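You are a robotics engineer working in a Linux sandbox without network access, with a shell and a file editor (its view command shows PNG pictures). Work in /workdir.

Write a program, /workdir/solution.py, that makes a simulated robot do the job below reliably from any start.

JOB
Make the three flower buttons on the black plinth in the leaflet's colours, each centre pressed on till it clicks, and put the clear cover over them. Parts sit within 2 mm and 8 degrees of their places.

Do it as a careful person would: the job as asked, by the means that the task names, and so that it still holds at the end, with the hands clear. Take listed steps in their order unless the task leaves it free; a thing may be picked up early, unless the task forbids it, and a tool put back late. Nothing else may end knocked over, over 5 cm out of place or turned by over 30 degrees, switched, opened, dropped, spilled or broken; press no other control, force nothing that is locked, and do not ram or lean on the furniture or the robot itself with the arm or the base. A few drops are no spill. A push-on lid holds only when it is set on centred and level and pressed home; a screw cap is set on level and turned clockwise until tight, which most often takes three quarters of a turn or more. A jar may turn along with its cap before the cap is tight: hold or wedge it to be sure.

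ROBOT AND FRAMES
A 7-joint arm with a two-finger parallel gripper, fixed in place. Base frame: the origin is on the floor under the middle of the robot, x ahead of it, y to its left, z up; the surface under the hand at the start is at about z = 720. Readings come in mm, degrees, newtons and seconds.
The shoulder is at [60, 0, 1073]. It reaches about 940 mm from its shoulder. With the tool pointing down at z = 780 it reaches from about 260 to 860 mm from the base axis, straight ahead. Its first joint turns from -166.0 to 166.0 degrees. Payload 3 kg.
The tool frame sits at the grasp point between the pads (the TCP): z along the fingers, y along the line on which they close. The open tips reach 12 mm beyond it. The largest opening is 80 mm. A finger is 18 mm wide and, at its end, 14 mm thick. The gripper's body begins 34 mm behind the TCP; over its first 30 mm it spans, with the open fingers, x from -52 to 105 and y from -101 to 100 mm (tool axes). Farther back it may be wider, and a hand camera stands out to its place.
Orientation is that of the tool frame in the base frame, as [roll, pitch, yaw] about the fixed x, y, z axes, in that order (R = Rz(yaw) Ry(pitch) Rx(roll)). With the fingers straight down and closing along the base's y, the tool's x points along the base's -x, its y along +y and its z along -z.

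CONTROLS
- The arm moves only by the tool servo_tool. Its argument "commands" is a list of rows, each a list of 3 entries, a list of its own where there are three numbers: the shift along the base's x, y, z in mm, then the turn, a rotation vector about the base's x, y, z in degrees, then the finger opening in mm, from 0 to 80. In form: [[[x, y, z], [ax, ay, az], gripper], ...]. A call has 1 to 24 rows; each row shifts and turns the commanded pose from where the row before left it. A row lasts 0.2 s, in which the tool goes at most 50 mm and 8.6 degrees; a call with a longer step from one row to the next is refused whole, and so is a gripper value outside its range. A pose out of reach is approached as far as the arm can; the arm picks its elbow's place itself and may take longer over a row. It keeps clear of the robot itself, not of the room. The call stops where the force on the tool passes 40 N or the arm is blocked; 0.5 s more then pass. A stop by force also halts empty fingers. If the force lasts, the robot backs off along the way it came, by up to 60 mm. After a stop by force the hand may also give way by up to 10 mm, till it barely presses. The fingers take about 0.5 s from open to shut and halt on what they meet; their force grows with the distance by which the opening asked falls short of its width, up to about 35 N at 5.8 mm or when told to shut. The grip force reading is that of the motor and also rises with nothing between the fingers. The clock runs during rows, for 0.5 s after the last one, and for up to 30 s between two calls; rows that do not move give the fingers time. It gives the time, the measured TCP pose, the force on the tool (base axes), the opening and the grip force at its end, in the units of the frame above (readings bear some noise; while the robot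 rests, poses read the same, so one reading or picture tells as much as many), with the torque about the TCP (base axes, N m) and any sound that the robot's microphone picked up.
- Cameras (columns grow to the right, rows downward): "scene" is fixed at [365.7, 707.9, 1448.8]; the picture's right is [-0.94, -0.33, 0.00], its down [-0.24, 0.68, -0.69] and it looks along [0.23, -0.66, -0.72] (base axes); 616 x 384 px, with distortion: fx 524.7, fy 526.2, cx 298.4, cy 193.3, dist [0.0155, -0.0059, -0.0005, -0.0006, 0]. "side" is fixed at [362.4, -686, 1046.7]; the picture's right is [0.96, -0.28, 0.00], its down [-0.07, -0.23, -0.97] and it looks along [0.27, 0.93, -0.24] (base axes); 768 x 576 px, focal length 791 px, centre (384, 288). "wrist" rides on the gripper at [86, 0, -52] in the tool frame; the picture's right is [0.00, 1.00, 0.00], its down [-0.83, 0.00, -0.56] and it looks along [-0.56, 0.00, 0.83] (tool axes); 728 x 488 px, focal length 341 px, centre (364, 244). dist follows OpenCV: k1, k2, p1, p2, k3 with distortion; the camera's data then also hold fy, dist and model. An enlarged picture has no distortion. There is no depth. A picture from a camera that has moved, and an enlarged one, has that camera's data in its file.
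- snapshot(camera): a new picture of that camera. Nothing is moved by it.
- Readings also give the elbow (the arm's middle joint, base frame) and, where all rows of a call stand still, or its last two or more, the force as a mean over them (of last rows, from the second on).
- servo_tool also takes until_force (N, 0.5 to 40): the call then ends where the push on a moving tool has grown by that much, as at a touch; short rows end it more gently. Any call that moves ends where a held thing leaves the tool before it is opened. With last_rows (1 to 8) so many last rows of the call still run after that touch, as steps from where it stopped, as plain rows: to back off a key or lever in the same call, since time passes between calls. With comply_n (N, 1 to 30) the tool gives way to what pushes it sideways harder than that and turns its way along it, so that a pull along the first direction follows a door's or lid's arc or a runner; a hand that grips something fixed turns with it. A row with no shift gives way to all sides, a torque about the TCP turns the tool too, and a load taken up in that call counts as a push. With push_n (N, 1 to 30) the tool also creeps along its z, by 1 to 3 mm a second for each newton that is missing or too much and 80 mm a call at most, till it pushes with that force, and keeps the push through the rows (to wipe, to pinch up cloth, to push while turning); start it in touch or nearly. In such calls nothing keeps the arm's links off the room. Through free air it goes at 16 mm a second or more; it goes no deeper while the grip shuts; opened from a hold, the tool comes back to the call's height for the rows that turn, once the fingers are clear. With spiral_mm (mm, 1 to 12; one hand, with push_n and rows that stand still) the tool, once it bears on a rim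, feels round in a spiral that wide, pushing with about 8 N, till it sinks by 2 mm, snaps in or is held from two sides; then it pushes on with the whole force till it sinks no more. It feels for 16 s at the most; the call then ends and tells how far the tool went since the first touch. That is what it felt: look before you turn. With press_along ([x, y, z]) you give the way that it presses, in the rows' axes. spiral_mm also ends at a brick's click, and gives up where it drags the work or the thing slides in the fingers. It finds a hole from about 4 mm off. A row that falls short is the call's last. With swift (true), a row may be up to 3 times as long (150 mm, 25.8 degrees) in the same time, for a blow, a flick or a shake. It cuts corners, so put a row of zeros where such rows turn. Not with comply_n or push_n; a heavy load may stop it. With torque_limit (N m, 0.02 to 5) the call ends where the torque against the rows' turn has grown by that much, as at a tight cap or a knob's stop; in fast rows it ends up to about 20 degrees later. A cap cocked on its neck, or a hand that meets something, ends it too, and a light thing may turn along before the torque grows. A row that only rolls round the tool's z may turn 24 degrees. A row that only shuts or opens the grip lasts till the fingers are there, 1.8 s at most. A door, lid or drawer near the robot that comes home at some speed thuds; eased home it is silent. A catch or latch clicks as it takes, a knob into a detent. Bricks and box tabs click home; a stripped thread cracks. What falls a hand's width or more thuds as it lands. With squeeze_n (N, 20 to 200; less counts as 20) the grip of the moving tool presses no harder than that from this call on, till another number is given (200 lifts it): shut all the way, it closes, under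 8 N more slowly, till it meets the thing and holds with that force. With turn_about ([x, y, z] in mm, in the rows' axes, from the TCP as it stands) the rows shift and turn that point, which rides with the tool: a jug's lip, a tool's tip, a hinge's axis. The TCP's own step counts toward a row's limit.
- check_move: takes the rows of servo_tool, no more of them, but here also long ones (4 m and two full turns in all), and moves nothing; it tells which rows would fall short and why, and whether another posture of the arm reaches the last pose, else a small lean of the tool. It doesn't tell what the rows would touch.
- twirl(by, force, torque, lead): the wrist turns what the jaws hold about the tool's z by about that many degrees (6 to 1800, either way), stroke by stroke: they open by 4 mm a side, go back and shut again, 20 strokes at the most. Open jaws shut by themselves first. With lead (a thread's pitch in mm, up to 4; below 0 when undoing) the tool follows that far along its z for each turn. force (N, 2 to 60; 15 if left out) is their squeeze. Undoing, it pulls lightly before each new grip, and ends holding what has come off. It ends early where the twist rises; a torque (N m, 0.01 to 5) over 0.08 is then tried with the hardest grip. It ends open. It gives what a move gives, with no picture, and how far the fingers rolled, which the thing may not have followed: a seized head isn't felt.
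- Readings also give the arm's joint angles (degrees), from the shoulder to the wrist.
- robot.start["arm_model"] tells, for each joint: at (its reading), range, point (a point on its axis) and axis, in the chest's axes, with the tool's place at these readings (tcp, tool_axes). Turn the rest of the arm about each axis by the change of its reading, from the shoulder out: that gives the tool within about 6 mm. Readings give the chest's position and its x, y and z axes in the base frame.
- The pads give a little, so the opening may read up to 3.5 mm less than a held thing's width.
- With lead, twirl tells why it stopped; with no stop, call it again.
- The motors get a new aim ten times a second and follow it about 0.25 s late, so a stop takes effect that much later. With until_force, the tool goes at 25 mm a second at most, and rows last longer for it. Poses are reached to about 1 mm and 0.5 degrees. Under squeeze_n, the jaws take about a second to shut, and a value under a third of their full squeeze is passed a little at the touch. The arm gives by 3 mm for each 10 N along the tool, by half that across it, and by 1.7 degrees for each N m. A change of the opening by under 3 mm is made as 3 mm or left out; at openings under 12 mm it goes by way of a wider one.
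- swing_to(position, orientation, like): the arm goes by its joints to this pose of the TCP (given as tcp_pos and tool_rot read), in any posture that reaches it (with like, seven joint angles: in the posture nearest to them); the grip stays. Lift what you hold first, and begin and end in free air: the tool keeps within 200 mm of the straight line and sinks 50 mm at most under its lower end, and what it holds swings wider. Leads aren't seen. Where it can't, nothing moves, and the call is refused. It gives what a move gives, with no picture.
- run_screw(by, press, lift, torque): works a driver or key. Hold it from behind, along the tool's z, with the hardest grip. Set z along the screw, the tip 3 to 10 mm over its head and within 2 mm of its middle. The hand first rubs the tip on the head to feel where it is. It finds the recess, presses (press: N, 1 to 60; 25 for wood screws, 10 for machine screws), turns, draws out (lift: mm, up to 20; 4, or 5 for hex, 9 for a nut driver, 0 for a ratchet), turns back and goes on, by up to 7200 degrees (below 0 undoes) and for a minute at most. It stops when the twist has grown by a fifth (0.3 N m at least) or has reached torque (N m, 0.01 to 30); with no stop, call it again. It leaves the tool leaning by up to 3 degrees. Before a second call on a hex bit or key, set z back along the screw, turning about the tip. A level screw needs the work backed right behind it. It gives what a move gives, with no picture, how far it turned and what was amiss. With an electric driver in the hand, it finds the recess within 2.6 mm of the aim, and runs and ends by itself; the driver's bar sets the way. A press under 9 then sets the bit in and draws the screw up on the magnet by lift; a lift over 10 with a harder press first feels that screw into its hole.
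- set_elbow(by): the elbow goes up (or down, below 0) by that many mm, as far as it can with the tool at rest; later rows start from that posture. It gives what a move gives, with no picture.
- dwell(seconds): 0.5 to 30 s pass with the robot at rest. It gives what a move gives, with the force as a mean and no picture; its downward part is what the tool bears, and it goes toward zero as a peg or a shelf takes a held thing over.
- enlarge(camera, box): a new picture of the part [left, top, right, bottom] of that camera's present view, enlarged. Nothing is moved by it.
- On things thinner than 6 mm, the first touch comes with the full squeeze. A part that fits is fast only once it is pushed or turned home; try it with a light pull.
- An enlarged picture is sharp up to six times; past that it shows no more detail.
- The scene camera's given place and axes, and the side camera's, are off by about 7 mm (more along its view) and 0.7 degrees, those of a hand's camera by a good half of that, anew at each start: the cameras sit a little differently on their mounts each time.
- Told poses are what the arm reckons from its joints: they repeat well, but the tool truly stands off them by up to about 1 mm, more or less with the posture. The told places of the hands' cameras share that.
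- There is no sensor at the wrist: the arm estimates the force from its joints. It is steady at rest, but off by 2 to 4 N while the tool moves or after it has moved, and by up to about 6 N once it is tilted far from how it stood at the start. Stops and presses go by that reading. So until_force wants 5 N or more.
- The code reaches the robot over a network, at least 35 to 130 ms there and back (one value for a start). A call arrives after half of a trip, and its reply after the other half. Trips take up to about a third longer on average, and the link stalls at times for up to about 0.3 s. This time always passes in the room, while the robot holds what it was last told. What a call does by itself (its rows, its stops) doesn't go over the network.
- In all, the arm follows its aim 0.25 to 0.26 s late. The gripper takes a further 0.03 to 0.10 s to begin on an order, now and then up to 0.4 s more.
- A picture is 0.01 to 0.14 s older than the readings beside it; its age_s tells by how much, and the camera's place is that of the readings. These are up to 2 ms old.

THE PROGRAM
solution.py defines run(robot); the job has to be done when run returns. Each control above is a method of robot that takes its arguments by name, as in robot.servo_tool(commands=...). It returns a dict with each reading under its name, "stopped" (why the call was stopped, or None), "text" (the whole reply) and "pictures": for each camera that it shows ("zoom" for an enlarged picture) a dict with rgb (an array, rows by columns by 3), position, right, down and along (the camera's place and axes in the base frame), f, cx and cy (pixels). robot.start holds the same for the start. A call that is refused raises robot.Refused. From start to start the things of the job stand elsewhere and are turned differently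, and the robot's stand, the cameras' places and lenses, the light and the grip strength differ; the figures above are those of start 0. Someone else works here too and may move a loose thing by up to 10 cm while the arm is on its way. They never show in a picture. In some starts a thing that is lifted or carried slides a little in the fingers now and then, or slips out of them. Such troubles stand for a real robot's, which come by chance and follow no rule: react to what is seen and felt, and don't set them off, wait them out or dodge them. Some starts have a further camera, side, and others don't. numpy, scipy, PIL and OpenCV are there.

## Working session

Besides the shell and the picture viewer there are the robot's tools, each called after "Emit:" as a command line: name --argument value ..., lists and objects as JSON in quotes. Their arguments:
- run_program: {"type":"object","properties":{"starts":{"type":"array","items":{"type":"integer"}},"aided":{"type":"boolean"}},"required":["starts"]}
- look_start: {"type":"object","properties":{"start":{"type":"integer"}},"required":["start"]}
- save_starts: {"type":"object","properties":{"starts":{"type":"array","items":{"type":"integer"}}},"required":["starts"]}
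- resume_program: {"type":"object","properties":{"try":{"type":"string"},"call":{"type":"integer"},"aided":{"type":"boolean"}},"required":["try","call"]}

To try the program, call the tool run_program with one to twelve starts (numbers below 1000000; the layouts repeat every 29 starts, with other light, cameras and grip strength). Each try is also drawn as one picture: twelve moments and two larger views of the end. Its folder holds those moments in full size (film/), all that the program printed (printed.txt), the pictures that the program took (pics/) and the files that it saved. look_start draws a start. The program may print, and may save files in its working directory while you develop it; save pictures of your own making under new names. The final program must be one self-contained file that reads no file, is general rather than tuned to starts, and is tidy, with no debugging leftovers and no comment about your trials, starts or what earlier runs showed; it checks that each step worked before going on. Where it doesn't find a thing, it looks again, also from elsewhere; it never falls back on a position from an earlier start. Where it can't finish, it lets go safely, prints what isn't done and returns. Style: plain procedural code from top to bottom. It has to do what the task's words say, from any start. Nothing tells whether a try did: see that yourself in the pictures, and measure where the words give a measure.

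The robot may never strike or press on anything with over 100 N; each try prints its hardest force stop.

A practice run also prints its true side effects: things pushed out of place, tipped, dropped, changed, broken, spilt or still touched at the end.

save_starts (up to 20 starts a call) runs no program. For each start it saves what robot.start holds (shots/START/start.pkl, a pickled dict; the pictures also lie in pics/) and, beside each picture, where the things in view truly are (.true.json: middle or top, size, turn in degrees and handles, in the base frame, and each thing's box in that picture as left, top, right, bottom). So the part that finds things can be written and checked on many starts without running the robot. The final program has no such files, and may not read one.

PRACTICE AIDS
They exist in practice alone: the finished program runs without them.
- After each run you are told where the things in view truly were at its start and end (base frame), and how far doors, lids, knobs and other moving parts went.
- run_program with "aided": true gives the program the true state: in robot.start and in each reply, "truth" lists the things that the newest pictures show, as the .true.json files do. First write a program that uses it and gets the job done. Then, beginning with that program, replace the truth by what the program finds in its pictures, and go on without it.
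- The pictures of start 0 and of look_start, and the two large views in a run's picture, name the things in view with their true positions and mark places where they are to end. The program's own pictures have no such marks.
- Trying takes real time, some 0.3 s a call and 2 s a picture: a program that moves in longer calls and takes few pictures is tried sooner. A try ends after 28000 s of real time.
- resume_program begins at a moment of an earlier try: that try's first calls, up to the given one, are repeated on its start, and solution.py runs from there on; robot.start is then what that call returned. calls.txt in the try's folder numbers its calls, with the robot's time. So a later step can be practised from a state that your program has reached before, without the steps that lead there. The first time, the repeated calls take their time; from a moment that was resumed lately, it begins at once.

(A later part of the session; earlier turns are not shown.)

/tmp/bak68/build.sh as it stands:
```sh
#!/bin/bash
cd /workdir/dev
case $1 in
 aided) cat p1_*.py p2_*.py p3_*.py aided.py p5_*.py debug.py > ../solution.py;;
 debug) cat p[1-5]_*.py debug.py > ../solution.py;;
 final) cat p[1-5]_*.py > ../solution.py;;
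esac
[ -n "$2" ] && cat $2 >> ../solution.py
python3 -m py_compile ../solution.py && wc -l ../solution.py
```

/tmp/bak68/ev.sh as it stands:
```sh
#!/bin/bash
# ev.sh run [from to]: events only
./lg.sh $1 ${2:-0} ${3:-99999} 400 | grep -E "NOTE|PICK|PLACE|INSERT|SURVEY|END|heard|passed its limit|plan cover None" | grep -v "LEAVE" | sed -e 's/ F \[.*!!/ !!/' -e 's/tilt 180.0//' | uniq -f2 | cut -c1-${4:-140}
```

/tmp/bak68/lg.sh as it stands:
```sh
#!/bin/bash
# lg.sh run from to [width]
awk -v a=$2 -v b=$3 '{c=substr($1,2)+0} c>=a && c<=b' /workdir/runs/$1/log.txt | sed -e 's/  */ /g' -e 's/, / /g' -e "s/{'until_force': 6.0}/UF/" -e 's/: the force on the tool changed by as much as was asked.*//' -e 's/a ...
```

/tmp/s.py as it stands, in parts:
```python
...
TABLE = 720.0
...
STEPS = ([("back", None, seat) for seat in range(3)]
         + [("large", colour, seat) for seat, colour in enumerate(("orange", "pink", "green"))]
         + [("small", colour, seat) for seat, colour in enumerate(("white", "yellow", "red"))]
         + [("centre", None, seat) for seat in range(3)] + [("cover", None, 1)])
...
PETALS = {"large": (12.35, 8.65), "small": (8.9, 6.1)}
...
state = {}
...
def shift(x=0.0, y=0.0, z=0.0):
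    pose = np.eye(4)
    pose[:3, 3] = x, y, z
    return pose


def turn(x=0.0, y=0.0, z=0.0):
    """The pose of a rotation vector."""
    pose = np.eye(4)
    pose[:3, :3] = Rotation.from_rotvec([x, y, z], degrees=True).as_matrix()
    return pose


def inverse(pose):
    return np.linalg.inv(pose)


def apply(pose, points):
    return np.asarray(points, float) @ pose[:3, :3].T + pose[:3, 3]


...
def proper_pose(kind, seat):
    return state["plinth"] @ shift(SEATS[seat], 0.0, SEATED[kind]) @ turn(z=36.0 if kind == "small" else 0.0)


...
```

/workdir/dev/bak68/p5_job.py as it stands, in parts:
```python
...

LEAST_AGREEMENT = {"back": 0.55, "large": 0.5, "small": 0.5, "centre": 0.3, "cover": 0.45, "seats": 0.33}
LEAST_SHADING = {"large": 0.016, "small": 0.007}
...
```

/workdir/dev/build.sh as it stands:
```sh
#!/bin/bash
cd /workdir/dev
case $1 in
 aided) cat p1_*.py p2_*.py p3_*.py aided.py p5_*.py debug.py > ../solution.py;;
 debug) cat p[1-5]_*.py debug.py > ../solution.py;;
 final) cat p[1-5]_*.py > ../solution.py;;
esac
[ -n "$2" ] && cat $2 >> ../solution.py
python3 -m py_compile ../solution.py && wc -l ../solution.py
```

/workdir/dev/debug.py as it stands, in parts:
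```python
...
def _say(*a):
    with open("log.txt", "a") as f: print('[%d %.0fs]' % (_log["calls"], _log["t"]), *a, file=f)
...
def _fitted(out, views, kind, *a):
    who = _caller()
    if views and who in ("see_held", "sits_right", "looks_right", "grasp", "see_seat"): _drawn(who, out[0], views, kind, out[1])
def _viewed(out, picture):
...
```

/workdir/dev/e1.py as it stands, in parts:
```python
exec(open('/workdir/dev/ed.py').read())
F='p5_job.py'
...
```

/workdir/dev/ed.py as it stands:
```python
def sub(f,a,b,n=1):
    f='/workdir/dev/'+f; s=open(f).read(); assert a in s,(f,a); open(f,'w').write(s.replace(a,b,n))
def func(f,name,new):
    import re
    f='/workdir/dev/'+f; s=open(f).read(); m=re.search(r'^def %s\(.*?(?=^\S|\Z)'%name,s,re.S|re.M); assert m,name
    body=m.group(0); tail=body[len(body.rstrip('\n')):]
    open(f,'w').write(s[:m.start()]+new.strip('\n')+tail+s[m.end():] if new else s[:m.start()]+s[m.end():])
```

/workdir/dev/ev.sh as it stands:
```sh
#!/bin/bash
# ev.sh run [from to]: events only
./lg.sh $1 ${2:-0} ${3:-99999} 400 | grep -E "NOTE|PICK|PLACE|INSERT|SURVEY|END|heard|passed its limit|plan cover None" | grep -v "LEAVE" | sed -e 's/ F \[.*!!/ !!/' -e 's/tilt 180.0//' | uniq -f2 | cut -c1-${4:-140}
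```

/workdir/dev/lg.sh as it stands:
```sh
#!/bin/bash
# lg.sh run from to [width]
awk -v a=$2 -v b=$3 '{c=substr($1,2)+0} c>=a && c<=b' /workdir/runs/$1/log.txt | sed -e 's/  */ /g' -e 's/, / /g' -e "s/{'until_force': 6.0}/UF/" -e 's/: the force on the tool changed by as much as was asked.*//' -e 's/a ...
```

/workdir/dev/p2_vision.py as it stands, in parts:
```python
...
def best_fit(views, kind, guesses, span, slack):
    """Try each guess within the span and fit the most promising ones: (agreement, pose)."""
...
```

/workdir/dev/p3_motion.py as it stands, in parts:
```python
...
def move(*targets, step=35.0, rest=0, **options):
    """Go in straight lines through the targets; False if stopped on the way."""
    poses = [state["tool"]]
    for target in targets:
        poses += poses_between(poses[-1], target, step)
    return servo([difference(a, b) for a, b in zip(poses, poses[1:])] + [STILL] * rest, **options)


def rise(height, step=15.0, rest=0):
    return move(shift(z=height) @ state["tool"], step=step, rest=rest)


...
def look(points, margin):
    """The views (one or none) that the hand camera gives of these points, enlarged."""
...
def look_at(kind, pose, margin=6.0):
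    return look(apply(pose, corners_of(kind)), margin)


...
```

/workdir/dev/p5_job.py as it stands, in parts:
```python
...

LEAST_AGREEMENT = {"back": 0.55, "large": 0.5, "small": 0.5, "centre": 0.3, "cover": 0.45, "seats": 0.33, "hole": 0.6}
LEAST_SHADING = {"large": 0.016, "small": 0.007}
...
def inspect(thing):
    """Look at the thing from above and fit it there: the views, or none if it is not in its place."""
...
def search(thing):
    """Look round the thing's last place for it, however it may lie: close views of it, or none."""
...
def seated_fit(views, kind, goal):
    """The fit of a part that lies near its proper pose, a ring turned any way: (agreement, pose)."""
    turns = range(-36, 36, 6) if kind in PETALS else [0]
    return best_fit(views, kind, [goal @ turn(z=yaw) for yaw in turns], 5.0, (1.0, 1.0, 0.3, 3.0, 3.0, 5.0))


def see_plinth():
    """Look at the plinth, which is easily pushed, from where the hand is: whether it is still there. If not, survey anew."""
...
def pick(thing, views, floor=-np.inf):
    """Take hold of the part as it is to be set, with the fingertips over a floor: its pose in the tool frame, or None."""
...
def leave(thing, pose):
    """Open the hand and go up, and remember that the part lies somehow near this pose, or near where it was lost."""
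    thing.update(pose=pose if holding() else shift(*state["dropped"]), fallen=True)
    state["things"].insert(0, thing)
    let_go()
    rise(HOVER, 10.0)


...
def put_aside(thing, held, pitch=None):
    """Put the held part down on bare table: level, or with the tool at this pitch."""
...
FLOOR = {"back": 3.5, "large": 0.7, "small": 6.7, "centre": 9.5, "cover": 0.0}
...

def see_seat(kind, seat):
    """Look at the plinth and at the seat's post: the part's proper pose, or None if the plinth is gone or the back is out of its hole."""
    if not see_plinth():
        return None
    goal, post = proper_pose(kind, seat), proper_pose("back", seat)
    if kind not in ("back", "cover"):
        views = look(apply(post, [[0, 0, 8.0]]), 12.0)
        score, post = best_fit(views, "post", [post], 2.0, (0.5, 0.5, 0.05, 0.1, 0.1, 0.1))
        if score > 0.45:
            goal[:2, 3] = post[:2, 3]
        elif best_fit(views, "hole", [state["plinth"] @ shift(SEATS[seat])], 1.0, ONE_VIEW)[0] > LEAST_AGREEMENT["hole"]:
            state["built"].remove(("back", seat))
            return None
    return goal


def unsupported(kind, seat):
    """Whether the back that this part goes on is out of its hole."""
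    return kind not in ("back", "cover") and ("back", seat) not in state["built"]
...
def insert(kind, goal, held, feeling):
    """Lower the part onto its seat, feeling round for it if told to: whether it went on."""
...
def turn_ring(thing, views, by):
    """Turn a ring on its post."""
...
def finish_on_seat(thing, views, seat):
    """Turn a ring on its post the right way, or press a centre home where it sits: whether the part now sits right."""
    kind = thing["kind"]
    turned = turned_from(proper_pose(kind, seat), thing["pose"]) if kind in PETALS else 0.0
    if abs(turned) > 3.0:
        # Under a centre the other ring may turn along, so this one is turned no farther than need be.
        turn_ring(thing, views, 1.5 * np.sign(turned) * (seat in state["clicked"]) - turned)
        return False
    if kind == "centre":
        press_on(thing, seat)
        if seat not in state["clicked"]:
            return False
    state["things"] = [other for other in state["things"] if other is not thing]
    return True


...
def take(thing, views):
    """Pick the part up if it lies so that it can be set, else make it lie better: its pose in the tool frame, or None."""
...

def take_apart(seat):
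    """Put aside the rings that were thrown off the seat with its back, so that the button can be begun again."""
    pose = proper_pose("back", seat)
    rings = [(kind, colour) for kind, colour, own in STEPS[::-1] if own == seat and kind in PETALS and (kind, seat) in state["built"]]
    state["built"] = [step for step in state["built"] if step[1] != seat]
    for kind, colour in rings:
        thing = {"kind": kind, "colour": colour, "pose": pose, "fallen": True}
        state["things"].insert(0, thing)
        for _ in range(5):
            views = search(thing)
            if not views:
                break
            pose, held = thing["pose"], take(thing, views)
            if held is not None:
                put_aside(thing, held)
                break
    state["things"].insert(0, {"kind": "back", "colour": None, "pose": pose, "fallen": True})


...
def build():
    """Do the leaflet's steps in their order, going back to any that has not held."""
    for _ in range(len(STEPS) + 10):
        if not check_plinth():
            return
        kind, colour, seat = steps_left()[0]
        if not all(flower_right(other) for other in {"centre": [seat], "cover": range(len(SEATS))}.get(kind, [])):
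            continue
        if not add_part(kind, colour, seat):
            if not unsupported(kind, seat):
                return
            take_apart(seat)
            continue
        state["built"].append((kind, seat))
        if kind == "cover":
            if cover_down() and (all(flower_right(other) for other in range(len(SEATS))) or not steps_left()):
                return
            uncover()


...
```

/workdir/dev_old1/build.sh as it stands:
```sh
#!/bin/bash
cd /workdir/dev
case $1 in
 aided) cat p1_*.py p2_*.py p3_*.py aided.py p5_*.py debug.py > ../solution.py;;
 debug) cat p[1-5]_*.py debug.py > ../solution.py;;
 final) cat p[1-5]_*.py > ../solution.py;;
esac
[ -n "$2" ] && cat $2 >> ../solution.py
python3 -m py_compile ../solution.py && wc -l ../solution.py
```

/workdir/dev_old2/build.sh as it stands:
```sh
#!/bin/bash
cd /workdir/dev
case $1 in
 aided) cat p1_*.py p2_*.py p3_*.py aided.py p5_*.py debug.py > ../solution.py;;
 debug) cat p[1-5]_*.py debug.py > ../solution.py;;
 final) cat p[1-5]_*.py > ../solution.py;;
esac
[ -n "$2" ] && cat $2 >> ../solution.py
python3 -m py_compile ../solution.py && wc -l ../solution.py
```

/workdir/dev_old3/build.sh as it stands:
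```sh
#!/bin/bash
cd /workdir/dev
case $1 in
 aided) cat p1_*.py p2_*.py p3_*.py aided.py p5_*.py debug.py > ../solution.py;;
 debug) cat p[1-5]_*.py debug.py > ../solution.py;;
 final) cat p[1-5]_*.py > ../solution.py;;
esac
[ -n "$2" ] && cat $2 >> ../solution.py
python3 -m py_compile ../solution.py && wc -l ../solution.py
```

```bash
cd /workdir/dev; sed -n '/^def turn_ring/,/^def finish_on_seat/p' p5_job.py; ./lg.sh 073_start174 520 640 120 | grep -E "sits_right|looks_right|PICK|FINISH|FLOWER|PLACE" | sed -e 's/| tool.*//' | cut -c1-80 | tail -42; ./lg.sh 073_start174 586 594 170 | grep " s[0-9]" | sed -e 's/ J \[[^]]*\]//' | cut -c1-100
```

```text
def turn_ring(thing, views, by):
    """Turn a ring on its post."""
    held = pick(thing, views, state["plinth"][2, 3] + FLOOR[thing["kind"]])
    if held is not None:
        pose = state["tool"] @ held @ turn(z=by)
        move(pose @ inverse(held))
        leave(thing, pose)
        thing["fallen"] = False


def finish_on_seat(thing, views, seat):
[555 917s] PICK large pink [-0.17 -1.15 8.71] yaw 162.0 tilt 180.0
[558 921s] NOTE FINISH- large
[560 924s] looks_right large 0.99 [543.82 161.02 752.1 ] yaw 72.2 tilt 0.2 
[560 924s] NOTE FINISH+ large
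[563 925s] sits_right large 1.00 [543.83 161.14 751.75] yaw 0.1 tilt 0.3 
[564 925s] sits_right small 1.00 [543.95 161.19 754.62] yaw 72.1 tilt 0.4 
[564 925s] NOTE FLOWER- 1
[566 928s] looks_right small 1.00 [543.92 161.16 754.54] yaw 0.2 tilt 0.2 
[574 937s] PICK small yellow [ 0.01 0.85 11.23] yaw -162.0 tilt 180.0
[577 942s] NOTE FINISH- small
[579 944s] looks_right small 1.00 [544.02 161.09 754.63] yaw 35.3 tilt 0.2 
[579 944s] NOTE FINISH+ small
[582 945s] sits_right large 1.00 [543.58 161.13 751.76] yaw -38.1 tilt 0.3 
[582 945s] NOTE FLOWER- 1
[584 948s] looks_right large 0.99 [543.51 161. 752.01] yaw 33.9 tilt 0.1 
[590 956s] PICK large pink [-0.24 -1.15 7.31] yaw 162.0 tilt 180.0
[593 960s] NOTE FINISH- large
[595 962s] looks_right large 0.99 [543.1 161.07 752.14] yaw 72.0 tilt 0.2 
[595 962s] NOTE FINISH+ large
[598 964s] sits_right large 1.00 [543.33 160.96 751.75] yaw 0.0 tilt 0.4 
[599 964s] sits_right small 1.00 [543.42 161.03 754.65] yaw 72.0 tilt 0.4 
[599 964s] NOTE FLOWER- 1
[601 966s] looks_right small 1.00 [543.28 161.07 754.58] yaw 72.0 tilt 0.2 
[605 972s] PICK small yellow [ 0.06 0.85 10.3 ] yaw 126.0 tilt 180.0
[608 976s] NOTE FINISH- small
[610 979s] looks_right small 0.98 [543.47 161.53 754.79] yaw 36.2 tilt 0.2 
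[610 979s] NOTE FINISH+ small
[613 980s] sits_right large 1.00 [543.05 161.35 751.77] yaw 4.2 tilt 0.5 
[613 980s] NOTE FLOWER- 1
[615 983s] looks_right large 0.99 [543.31 161.16 751.94] yaw 4.2 tilt 0.1 
[619 989s] PICK large pink [0.41 1.15 8.34] yaw -162.0 tilt 180.0
[622 992s] NOTE FINISH- large
[624 994s] looks_right large 0.99 [543.56 160.84 751.9 ] yaw 0.0 tilt 0.2 
[624 994s] NOTE FINISH+ large
[627 995s] sits_right large 1.00 [543.63 160.85 751.72] yaw 0.0 tilt 0.3 
[628 995s] sits_right small 0.99 [543.91 160.88 754.62] yaw 31.9 tilt 0.3 
[628 995s] NOTE FLOWER- 1
[630 998s] looks_right small 0.98 [543.9 161.14 754.58] yaw 31.9 tilt 0.1 
[634 1004s] PICK small yellow [ 0.11 -0.85 11.52] yaw 162.0 tilt 180.0
[637 1008s] NOTE FINISH- small
[639 1009s] looks_right small 0.99 [543.81 161.67 754.76] yaw 36.0 tilt 0.1 
[639 1009s] NOTE FINISH+ small
[587 951s] s2 g50 [543.8 162.1 792.3] [-179.8 -0.2 -163.9] F [-2.3 0.8 1.2] o 49.6 !! stops so far: 
[588 952s] s2 g50 [542.9 161.7 793.2] [-179.8 -0.2 -163.9] F [-3.6 1.0 -1.4] o 49.6 !! stops so far:
[589 954s] s10 UF g50 [542.8 162.3 759.4] [-179.8 -0.2 -164.5] F [-2.1 0.9 0.4] o 49.6 !! stops so f
[590 956s] s3 g0 [542.9 162.3 759.5] [-179.8 -0.2 -164.5] F [-2.1 0.9 0.4] o 38.4 !! stops so far: 1
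[591 957s] s5 g0 [543.3 162.5 760.3] [179.9 -0.1 161.7] F [-2.4 0.1 -0.1] o 38.4 !! stops so far: 19
[592 958s] s3 g47 [543.5 162.3 760.5] [-179.8 0.1 161.8] F [-3.7 -0.5 0.0] o 46.4 !! stops so far: 1
[593 960s] s4 g47 [543.4 162.1 791.8] [-179.8 0.1 161.8] F [-1.8 -1.4 -0.9] o 46.4 !! stops so far: 
[594 962s] s8 g80 [591.7 176.1 837.6] [-179.9 -0.2 -163.6] F [-4.6 0.2 0.1] o 79.4 !! stops so far: 
```

```bash
cd /workdir/dev; cp bak68/p2_vision.py .; cat > /tmp/e3.py <<'E'
exec(open('/workdir/dev/ed.py').read())
sub('p5_job.py','"seats": 0.33, "hole": 0.6}','"seats": 0.33}')
func('p5_job.py','see_seat','''def see_seat(kind, seat):
    """Look at the plinth and at the seat's post: the part's proper pose, or None if the plinth is gone or the back is out of its hole."""
    if not see_plinth():
        return None
    goal, post = proper_pose(kind, seat), proper_pose("back", seat)
    if kind in ("back", "cover"):
        return goal
    score, post = best_fit(look(apply(post, [[0, 0, 8.0]]), 12.0), "post", [post], 2.0, (0.5, 0.5, 0.05, 0.1, 0.1, 0.1))
    if score > 0.45:
        goal[:2, 3] = post[:2, 3]
        return goal
    widest = "back" if kind == "large" else "large"
    pose = proper_pose(widest, seat)
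    if seated_fit(look_at(widest, pose, 8.0), widest, pose)[0] > LEAST_AGREEMENT[widest]:
        return goal
    state["built"].remove(("back", seat))
    return None
''')
func('p5_job.py','take_apart','''def take_apart(seat):
    """Put aside the rings that were thrown off the seat with its back, so that the button can be begun again."""
    pose = proper_pose("back", seat)
    rings = [(kind, colour) for kind, colour, own in STEPS[::-1] if own == seat and kind in PETALS and (kind, seat) in state["built"]]
    state["built"] = [step for step in state["built"] if step[1] != seat]
    for kind, colour in rings:
        thing = {"kind": kind, "colour": colour, "pose": pose, "fallen": True}
        state["things"].insert(0, thing)
        # What lies under a ring may come along with it, so it is only free once it is seen flat on the table.
        for _ in range(6):
            views = search(thing)
            if not views or thing["pose"][2, 3] < TABLE + 3.0:
                break
            pose, held = thing["pose"], take(thing, views)
            if held is not None:
                put_aside(thing, held)
    state["things"].insert(0, {"kind": "back", "colour": None, "pose": pose, "fallen": True})
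''')
func('p5_job.py','turn_ring','''def turn_ring(thing, views, by, lift):
    """Turn a ring on its post, lifted by so much off what lies under it."""
    held = pick(thing, views, state["plinth"][2, 3] + FLOOR[thing["kind"]])
    if held is not None:
        pose = state["tool"] @ held @ turn(z=by)
        rise(lift)
        move(shift(z=lift) @ pose @ inverse(held))
        leave(thing, pose)
        thing["fallen"] = False
''')
sub('p5_job.py','''        # Under a centre the other ring may turn along, so this one is turned no farther than need be.
        turn_ring(thing, views, 1.5 * np.sign(turned) * (seat in state["clicked"]) - turned)
''','''        # Under a centre it can't be lifted and the other ring may turn along, so it is turned no farther than need be.
        spare, lift = (1.5, 0.0) if seat in state["clicked"] else (0.0, 1.8)
        turn_ring(thing, views, spare * np.sign(turned) - turned, lift)
''')
sub('p5_job.py','range(len(STEPS) + 10)','range(len(STEPS) + 20)')
E
python3 /tmp/e3.py; sed -n '/^def rise/,/^def /p' p3_motion.py | head -8
sed -i 's/"sits_right", "looks_right", "grasp", "see_seat")/"sits_right", "looks_right", "grasp", "see_seat")/' debug.py
cat > xu.py <<'E'


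# ======== development only: turn a large ring out of true before its centre goes on
_flower, _twisted = flower_right, set()
def flower_right(seat):
    if seat not in _twisted and seat != 1:
        _twisted.add(seat)
        thing = {"kind": "large", "colour": STEPS[3 + seat][1], "pose": proper_pose("large", seat), "fallen": False}
        views = inspect(thing)
        if views:
            turn_ring(thing, views, 28.0, 1.8); state["things"] = [t for t in state["things"] if t is not thing]; _say('NOTE TWIST', seat)
    return _flower(seat)
E
cat xt.py xu.py > /tmp/xtu.py; ./build.sh debug /tmp/xtu.py
```

```text
def rise(height, step=15.0, rest=0):
    return move(shift(z=height) @ state["tool"], step=step, rest=rest)


def settle(target, within=0.3):
2102 ../solution.py
```

Emit:
run_program --starts '[171,174,175,177,178,179]' --aided true

```text
start 171: the program ran to its end; ended at 897 s after 595 calls; force stops 0; side effects: none; picture: runs/074_start171/film.png
truly, at the start (base frame, mm): sample plinth middle [664.0, 45.0, 733.0], turned 6.0 degrees; button back middle [791.0, 144.0, 730.0], turned -88.0 degrees; large orange petal ring middle [696.0, 367.0, 742.0], turned -103.0 degrees; small white petal ring middle [755.0, 283.0, 742.0], turned -72.0 degrees; button back middle [746.0, -90.0, 730.0], turned 50.0 degrees; large pink petal ring middle [770.0, 351.0, 742.0], turned -86.0 degrees; small yellow petal ring middle [608.0, 316.0, 742.0], turned -55.0 degrees; button back middle [918.0, -27.0, 730.0], turned -1.0 degrees; large green petal ring middle [624.0, 384.0, 742.0], turned -69.0 degrees; small red petal ring middle [682.0, 300.0, 742.0], turned -38.0 degrees; clear cover middle [862.0, 178.0, 737.0], turned -97.0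 degrees; button centre middle [853.0, 6.0, 725.0], turned 129.0 degrees; button centre middle [623.0, -74.0, 725.0], turned -28.0 degrees; button centre middle [739.0, 182.0, 725.0], turned 50.0 degrees; peg board middle [689.0, 336.0, 733.0], turned -103.0 degrees
truly, at the end (base frame, mm): sample plinth middle [664.0, 45.0, 733.0], turned 6.0 degrees; button back middle [664.0, 45.0, 751.0], turned -95.0 degrees; large orange petal ring middle [609.0, 38.0, 751.0], turned -138.0 degrees; small white petal ring middle [610.0, 38.0, 754.0], turned -102.0 degrees; button back middle [610.0, 39.0, 751.0], turned 128.0 degrees; large pink petal ring middle [664.0, 44.0, 751.0], turned -67.0 degrees; small yellow petal ring middle [664.0, 44.0, 754.0], turned -103.0 degrees; button back middle [720.0, 51.0, 751.0], turned 12.0 degrees; large green petal ring middle [720.0, 50.0, 751.0], turned -66.0 degrees; small red petal ring middle [721.0, 51.0, 754.0], turned -31.0 degrees; clear cover middle [664.0, 45.0, 757.0], turned -174.0 degrees; button centre middle [610.0, 39.0, 761.0], turned 74.0 degrees; button centre middle [664.0, 45.0, 761.0], turned -12.0 degrees; button centre middle [720.0, 51.0, 761.0], turned 37.0 degrees; parts rail middle [765.0, -45.0, 729.0], turned 0.0 degrees; green sieve middle [680.0, -207.0, 734.0], turned -81.0 degrees

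start 174: the program ran to its end; ended at 918 s after 601 calls; force stops 0; side effects: none; picture: runs/074_start174/film.png
truly, at the start (base frame, mm): sample plinth middle [544.0, 162.0, 733.0], turned 0.0 degrees; button back middle [706.0, 70.0, 730.0], turned -160.0 degrees; large orange petal ring middle [599.0, 338.0, 742.0], turned -87.0 degrees; small white petal ring middle [678.0, 273.0, 742.0], turned -56.0 degrees; button back middle [639.0, 46.0, 730.0], turned 107.0 degrees; large pink petal ring middle [674.0, 342.0, 742.0], turned -70.0 degrees; small yellow petal ring middle [528.0, 265.0, 742.0], turned -39.0 degrees; button back middle [745.0, -133.0, 730.0], turned -66.0 degrees; large green petal ring middle [524.0, 334.0, 742.0], turned -53.0 degrees; small red petal ring middle [603.0, 269.0, 742.0], turned -22.0 degrees; clear cover middle [774.0, 108.0, 737.0], turned -86.0 degrees; button centre middle [782.0, -64.0, 725.0], turned -152.0 degrees; button centre middle [671.0, -112.0, 725.0], turned -86.0 degrees; button centre middle [825.0, -109.0, 725.0], turned -112.0 degrees; peg board middle [600.0, 305.0, 733.0], turned -87.0 degrees
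truly, at the end (base frame, mm): sample plinth middle [544.0, 162.0, 733.0], turned 0.0 degrees; button back middle [543.0, 162.0, 751.0], turned -152.0 degrees; large orange petal ring middle [488.0, 160.0, 751.0], turned -72.0 degrees; small white petal ring middle [488.0, 160.0, 754.0], turned -106.0 degrees; button back middle [488.0, 161.0, 751.0], turned 120.0 degrees; large pink petal ring middle [542.0, 161.0, 751.0], turned -143.0 degrees; small yellow petal ring middle [544.0, 161.0, 754.0], turned -35.0 degrees; button back middle [599.0, 162.0, 751.0], turned -43.0 degrees; large green petal ring middle [599.0, 161.0, 751.0], turned -70.0 degrees; small red petal ring middle [599.0, 161.0, 754.0], turned -34.0 degrees; clear cover middle [543.0, 162.0, 757.0], turned -180.0 degrees; button centre middle [599.0, 162.0, 761.0], turned -133.0 degrees; button centre middle [543.0, 162.0, 761.0], turned -60.0 degrees; button centre middle [488.0, 161.0, 761.0], turned -165.0 degrees; peg board middle [600.0, 305.0, 733.0], turned -87.0 degrees; parts rail middle [665.0, -45.0, 729.0], turned 0.0 degrees

start 175: the program ran to its end; ended at 2311 s after 1144 calls; force stops 0; side effects: none; picture: runs/074_start175/film.png
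truly, at the start (base frame, mm): sample plinth middle [589.0, 104.0, 733.0], turned 120.0 degrees; button back middle [804.0, -44.0, 730.0], turned -98.0 degrees; large orange petal ring middle [589.0, 375.0, 742.0], turned -62.0 degrees; small white petal ring middle [689.0, 350.0, 742.0], turned -31.0 degrees; button back middle [591.0, -87.0, 730.0], turned -117.0 degrees; large pink petal ring middle [656.0, 411.0, 742.0], turned -45.0 degrees; small yellow petal ring middle [557.0, 279.0, 742.0], turned -14.0 degrees; button back middle [802.0, -150.0, 730.0], turned 88.0 degrees; large green petal ring middle [524.0, 340.0, 742.0], turned -28.0 degrees; small red petal ring middle [623.0, 315.0, 742.0], turned 3.0 degrees; clear cover middle [774.0, 116.0, 737.0], turned -79.0 degrees; button centre middle [771.0, -133.0, 725.0], turned 82.0 degrees; button centre middle [507.0, -43.0, 725.0], turned -105.0 degrees; button centre middle [466.0, 47.0, 725.0], turned -14.0 degrees; green sieve middle [580.0, -207.0, 734.0], turned -81.0 degrees; orange sieve middle [580.0, -327.0, 734.0], turned -96.0 degrees
truly, at the end (base frame, mm): sample plinth middle [589.0, 104.0, 733.0], turned 120.0 degrees; button back middle [562.0, 152.0, 751.0], turned -81.0 degrees; large orange petal ring middle [615.0, 56.0, 751.0], turned -168.0 degrees; small white petal ring middle [616.0, 57.0, 754.0], turned 156.0 degrees; button back middle [616.0, 56.0, 751.0], turned -20.0 degrees; large pink petal ring middle [588.0, 103.0, 751.0], turned -169.0 degrees; small yellow petal ring middle [589.0, 103.0, 754.0], turned -133.0 degrees; button back middle [589.0, 104.0, 751.0], turned 109.0 degrees; large green petal ring middle [561.0, 151.0, 751.0], turned -97.0 degrees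; small red petal ring middle [562.0, 152.0, 754.0], turned -61.0 degrees; clear cover middle [590.0, 104.0, 757.0], turned -60.0 degrees; button centre middle [616.0, 56.0, 761.0], turned 101.0 degrees; button centre middle [562.0, 152.0, 761.0], turned -86.0 degrees; button centre middle [589.0, 104.0, 761.0], turned -10.0 degrees; peg board middle [605.0, 346.0, 733.0], turned -62.0 degrees; parts rail middle [665.0, -45.0, 729.0], turned 0.0 degrees

start 177: the program ran to its end; ended at 2194 s after 1144 calls; force stops 4, the hardest at 58 N; side effects: none; picture: runs/074_start177/film.png
truly, at the start (base frame, mm): sample plinth middle [698.0, 102.0, 733.0], turned -91.0 degrees; button back middle [697.0, -130.0, 730.0], turned 171.0 degrees; large orange petal ring middle [715.0, 322.0, 742.0], turned -87.0 degrees; small white petal ring middle [794.0, 257.0, 742.0], turned -56.0 degrees; button back middle [595.0, 30.0, 730.0], turned -75.0 degrees; large pink petal ring middle [790.0, 326.0, 742.0], turned -70.0 degrees; small yellow petal ring middle [645.0, 248.0, 742.0], turned -39.0 degrees; button back middle [591.0, -21.0, 730.0], turned -40.0 degrees; large green petal ring middle [641.0, 318.0, 742.0], turned -53.0 degrees; small red petal ring middle [720.0, 253.0, 742.0], turned -22.0 degrees; clear cover middle [806.0, 85.0, 737.0], turned -95.0 degrees; button centre middle [474.0, 92.0, 725.0], turned 80.0 degrees; button centre middle [550.0, 34.0, 725.0], turned 68.0 degrees; button centre middle [694.0, -112.0, 725.0], turned -66.0 degrees; peg board middle [717.0, 289.0, 733.0], turned -87.0 degrees
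truly, at the end (base frame, mm): sample plinth middle [697.0, 101.0, 733.0], turned -91.0 degrees; button back middle [697.0, 45.0, 751.0], turned -94.0 degrees; large orange petal ring middle [697.0, 155.0, 751.0], turned -90.0 degrees; small white petal ring middle [698.0, 157.0, 754.0], turned 18.0 degrees; button back middle [697.0, 100.0, 751.0], turned 160.0 degrees; large pink petal ring middle [696.0, 101.0, 751.0], turned 125.0 degrees; small yellow petal ring middle [698.0, 100.0, 754.0], turned 17.0 degrees; button back middle [698.0, 156.0, 751.0], turned -27.0 degrees; large green petal ring middle [697.0, 45.0, 751.0], turned -18.0 degrees; small red petal ring middle [697.0, 45.0, 754.0], turned 19.0 degrees; clear cover middle [698.0, 100.0, 757.0], turned -91.0 degrees; button centre middle [697.0, 100.0, 761.0], turned 67.0 degrees; button centre middle [697.0, 45.0, 761.0], turned 70.0 degrees; button centre middle [698.0, 156.0, 761.0], turned -106.0 degrees; parts rail middle [715.0, -45.0, 729.0], turned 0.0 degrees; green sieve middle [630.0, -207.0, 734.0], turned -81.0 degrees

start 178: the program ran to its end; ended at 1646 s after 901 calls; force stops 0; side effects: none; picture: runs/074_start178/film.png
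truly, at the start (base frame, mm): sample plinth middle [695.0, 10.0, 733.0], turned -90.0 degrees; button back middle [823.0, -170.0, 730.0], turned 102.0 degrees; large orange petal ring middle [733.0, 224.0, 742.0], turned -88.0 degrees; small white petal ring middle [811.0, 158.0, 742.0], turned -57.0 degrees; button back middle [587.0, 125.0, 730.0], turned 115.0 degrees; large pink petal ring middle [808.0, 227.0, 742.0], turned -71.0 degrees; small yellow petal ring middle [661.0, 152.0, 742.0], turned -40.0 degrees; button back middle [713.0, -188.0, 730.0], turned -48.0 degrees; large green petal ring middle [659.0, 222.0, 742.0], turned -54.0 degrees; small red petal ring middle [736.0, 155.0, 742.0], turned -23.0 degrees; clear cover middle [820.0, 10.0, 737.0], turned -92.0 degrees; button centre middle [549.0, 19.0, 725.0], turned 176.0 degrees; button centre middle [617.0, -79.0, 725.0], turned -157.0 degrees; button centre middle [760.0, 38.0, 725.0], turned 160.0 degrees
truly, at the end (base frame, mm): sample plinth middle [699.0, 10.0, 733.0], turned -88.0 degrees; button back middle [701.0, -44.0, 751.0], turned 113.0 degrees; large orange petal ring middle [697.0, 64.0, 751.0], turned -16.0 degrees; small white petal ring middle [697.0, 65.0, 754.0], turned 20.0 degrees; button back middle [698.0, 11.0, 751.0], turned 100.0 degrees; large pink petal ring middle [699.0, 11.0, 751.0], turned -18.0 degrees; small yellow petal ring middle [699.0, 11.0, 754.0], turned 18.0 degrees; button back middle [696.0, 65.0, 751.0], turned 54.0 degrees; large green petal ring middle [700.0, -45.0, 751.0], turned -160.0 degrees; small red petal ring middle [701.0, -45.0, 754.0], turned -123.0 degrees; clear cover middle [699.0, 10.0, 757.0], turned 92.0 degrees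; button centre middle [701.0, -44.0, 761.0], turned -176.0 degrees; button centre middle [696.0, 65.0, 761.0], turned -147.0 degrees; button centre middle [698.0, 11.0, 761.0], turned 152.0 degrees; parts rail middle [715.0, -145.0, 729.0], turned 0.0 degrees; green sieve middle [630.0, -307.0, 734.0], turned -81.0 degrees

start 179: the program ran to its end; ended at 1001 s after 604 calls; force stops 0; side effects: none; picture: runs/074_start179/film.png
truly, at the start (base frame, mm): sample plinth middle [699.0, 56.0, 733.0], turned -91.0 degrees; button back middle [626.0, -23.0, 730.0], turned 57.0 degrees; large orange petal ring middle [650.0, 326.0, 742.0], turned -91.0 degrees; small white petal ring middle [725.0, 256.0, 742.0], turned -60.0 degrees; button back middle [606.0, 92.0, 730.0], turned 8.0 degrees; large pink petal ring middle [726.0, 325.0, 742.0], turned -74.0 degrees; small yellow petal ring middle [575.0, 258.0, 742.0], turned -43.0 degrees; button back middle [579.0, 186.0, 730.0], turned 88.0 degrees; large green petal ring middle [576.0, 327.0, 742.0], turned -57.0 degrees; small red petal ring middle [650.0, 257.0, 742.0], turned -26.0 degrees; clear cover middle [817.0, 32.0, 737.0], turned -92.0 degrees; button centre middle [765.0, -139.0, 725.0], turned 140.0 degrees; button centre middle [619.0, -141.0, 725.0], turned 138.0 degrees; button centre middle [595.0, -84.0, 725.0], turned 112.0 degrees; green sieve middle [630.0, -257.0, 734.0], turned -81.0 degrees; orange sieve middle [630.0, -377.0, 734.0], turned -96.0 degrees
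truly, at the end (base frame, mm): sample plinth middle [699.0, 56.0, 733.0], turned -91.0 degrees; button back middle [700.0, 111.0, 751.0], turned 66.0 degrees; large orange petal ring middle [700.0, 109.0, 751.0], turned -90.0 degrees; small white petal ring middle [701.0, 110.0, 754.0], turned 18.0 degrees; button back middle [699.0, 1.0, 751.0], turned -5.0 degrees; large pink petal ring middle [701.0, 56.0, 751.0], turned -19.0 degrees; small yellow petal ring middle [700.0, 57.0, 754.0], turned 17.0 degrees; button back middle [700.0, 56.0, 751.0], turned 77.0 degrees; large green petal ring middle [700.0, 1.0, 751.0], turned -19.0 degrees; small red petal ring middle [700.0, 2.0, 754.0], turned 21.0 degrees; clear cover middle [699.0, 56.0, 757.0], turned -91.0 degrees; button centre middle [700.0, 111.0, 761.0], turned -125.0 degrees; button centre middle [699.0, 1.0, 761.0], turned 130.0 degrees; button centre middle [700.0, 56.0, 761.0], turned 129.0 degrees; parts rail middle [715.0, -95.0, 729.0], turned 0.0 degrees; green sieve middle [630.0, -257.0, 734.0], turned -81.0 degrees
```

```bash
cd /workdir/dev; mkdir -p bak74; cp p[1-5]_*.py debug.py bak74/; python3 sm.py 074 | cut -c1-420; echo; ./ev.sh 074_start177 0 9999 150 | grep -E "limit|STOP" | head -6; cat ../runs/074*/log.txt | grep -E "see_seat (large|back)" | awk '{printf "%s:%s ", $5,$6}'
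```

```text
074_start171 L26 done 13 cpu 161 t897 snaps3 OK13 y1 | 196:THROW 216:ASIDE 216:place-small 231:S+ 244:ASIDE 259:S+ 259:APART 273:S+ 302:S+ 337:S+ 371:TWIST 374:FLOWER- 384:FINISH- 386:FINISH+ 463:TWIST 466:FLOWER- 476:FINISH- 478:FINISH+ 523:draw 527:pick-cover 556:DOWN
074_start174 L0 done 13 cpu 178 t918 snaps3 OK13 y2 | 176:THROW 196:ASIDE 196:place-small 211:S+ 222:ASIDE 237:S+ 237:APART 251:S+ 283:S+ 286:pick-large 301:S+ 333:S+ 381:TWIST 384:FLOWER- 395:FINISH- 397:FINISH+ 463:TWIST 466:FLOWER- 476:FINISH- 478:FINISH+ 527:draw 531:pick-cover 560:DOWN
074_start175 L1 done 13 cpu 636 t2311 snaps3 OK13 y1 | 205:place-small 216:FINISH- 218:FINISH+ 229:TWIST 232:FLOWER- 245:FINISH- 247:FINISH+ 258:THROW 276:ASIDE 276:place-centre 291:S+ 302:ASIDE 317:S+ 329:ASIDE 344:S+ 355:ASIDE 372:S+ 383:ASIDE 398:S+ 410:ASIDE 425:S+ 436:ASIDE 453:S+ 464:ASIDE
074_start177 L3 done 13 cpu 600 t2194 snaps3 BAD large pink(1,-0,0 y0 t180) +0 | 175:THROW 193:ASIDE 193:place-small 208:S+ 208:APART 236:S- 250:surv 262:surv 278:surv 290:surv 304:surv 316:surv 329:S+ 347:ins-back 359:ins-back 370:STOP 370:ins-back 378:ins-back 391:STOP 391:ins-back 398:place-back 413:S+ 428:ASIDE 428:TURN
074_start178 L4 done 13 cpu 360 t1646 snaps3 OK13 y2 | 226:TWIST 229:FLOWER- 239:FINISH- 241:FINISH+ 310:TWIST 313:FLOWER- 324:FINISH- 326:FINISH+ 337:THROW 354:ASIDE 354:place-centre 369:S+ 380:ASIDE 395:S+ 406:ASIDE 421:S+ 436:ASIDE 451:S+ 463:ASIDE 478:S+ 489:ASIDE 506:S+ 516:ASIDE 531:S+
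074_start179 L5 done 13 cpu 175 t1000 snaps3 OK13 y4 | 195:THROW 220:surv 234:ASIDE 234:place-small 249:S+ 260:ASIDE 275:S+ 275:APART 289:S+ 323:S+ 358:S+ 389:TWIST 392:FLOWER- 404:FINISH- 406:FINISH+ 469:TWIST 472:FLOWER- 482:FINISH- 484:FINISH+ 528:draw 532:pick-cover 565:DOWN

[621 1262s] s24 g80 [751.0 -369.8 818.3] [179.9 -2.1 151.6] !! stopped in row 22: the force on the tool passed its limit at 50 N (the readings are fro
[625 1266s] s17 g80 [752.1 -369.6 811.4] [-177.1 1.0 -146.6] !! stopped in row 5: the force on the tool passed its limit at 48 N (the readings are fro
[669 1405s] s24 g80 [755.0 -362.6 819.4] [179.6 -2.1 151.4] !! stopped in row 22: the force on the tool passed its limit at 49 N (the readings are fro
[673 1409s] s17 g80 [752.5 -370.2 808.4] [-177.5 0.9 -147.6] !! stopped in row 5: the force on the tool passed its limit at 58 N (the readings are fro
large:0.23 large:0.27 large:0.10 large:0.14 back:0.77 large:0.21 large:0.30 
```

```bash
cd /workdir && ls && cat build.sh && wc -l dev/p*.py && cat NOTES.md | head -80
```

```text
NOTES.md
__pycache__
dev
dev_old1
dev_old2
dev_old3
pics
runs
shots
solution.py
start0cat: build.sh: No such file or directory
```

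```bash
cd /workdir && ls -d */ | head -50; ls runs 2>/dev/null | tail -20; cat dev/ev.sh dev/lg.sh 2>/dev/null; ls dev
```

```text
__pycache__/
dev/
dev_old1/
dev_old2/
dev_old3/
pics/
runs/
shots/
start0/
068_start167
068_start168
068_start169
068_start170
069_start160
070_start160
071_start160
072_start160
073_start171
073_start172
073_start173
073_start174
073_start175
073_start176
074_start171
074_start174
074_start175
074_start177
074_start178
074_start179
#!/bin/bash
# ev.sh run [from to]: events only
./lg.sh $1 ${2:-0} ${3:-99999} 400 | grep -E "NOTE|PICK|PLACE|INSERT|SURVEY|END|heard|passed its limit|plan cover None" | grep -v "LEAVE" | sed -e 's/ F \[.*!!/ !!/' -e 's/tilt 180.0//' | uniq -f2 | cut -c1-${4:-140}
#!/bin/bash
# lg.sh run from to [width]
awk -v a=$2 -v b=$3 '{c=substr($1,2)+0} c>=a && c<=b' /workdir/runs/$1/log.txt | sed -e 's/  */ /g' -e 's/, / /g' -e "s/{'until_force': 6.0}/UF/" -e 's/: the force on the tool changed by as much as was asked.*//' -e 's/agree //' -e 's/servo /s/' | cut -c1-${4:-170}
aided.py
backs.pkl
bak36
bak38
bak44
bak56
bak60
bak63
bak68
bak74
base.py
build.sh
c1.py
cal1.py
cal2.py
cams.py
cols.pkl
crop.py
d1.py
d2.py
d3.py
d4.py
d5.py
debug.py
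ds.py
e.py
e1.py
e2.py
e3.py
ed.py
ev.sh
ev1.py
f1.py
f2.py
f3.py
f4.py
f5.py
f6.py
f7.py
f8.py
feat_back.npy
feat_centre.npy
final_065.py
g1.py
g10.py
g2.py
g3.py
g4.py
g5.py
g6.py
g7.py
g8.py
g9.py
gather.py
h1.py
i1.py
i2.py
i3.py
i4.py
i5.py
ins.pkl
k1.py
k10.py
k11.py
k12.py
k13.py
k13b.py
k14.py
k15.py
k16.py
k17.py
k18.py
k2.py
k3.py
k4.py
k5.py
k6.py
k7.py
k8.py
k9.py
lf1.py
lf2.py
lg.sh
m.png
m2.png
m3.png
m4.png
maps
meas1.py
meas2.py
mk.sh
mont.png
mont.py
mont2.py
mont_a.png
mounts.pkl
o1.py
off.py
p1_geom.py
p2_vision.py
p3_motion.py
p4_find.py
p5_job.py
probe.py
q1.py
q10.py
q11.py
q12.py
q13.py
q14.py
q15.py
q16.out
q16.py
q17.py
q18.py
q19.py
q2.py
q20.py
q3.py
q4.py
q5.py
q6.py
q7.py
q8.py
q9.py
s1.py
sm.py
st1.py
st2.py
st3.py
summ.py
summ2.py
t.png
t1.py
t2.py
t3.py
t4.py
t5.py
tile.py
util.py
x.py
x2.py
x_cover.py
x_drop.py
x_flip.py
x_noise.py
xc.py
xp.py
xr.py
xs.py
xt.py
xu.py
```

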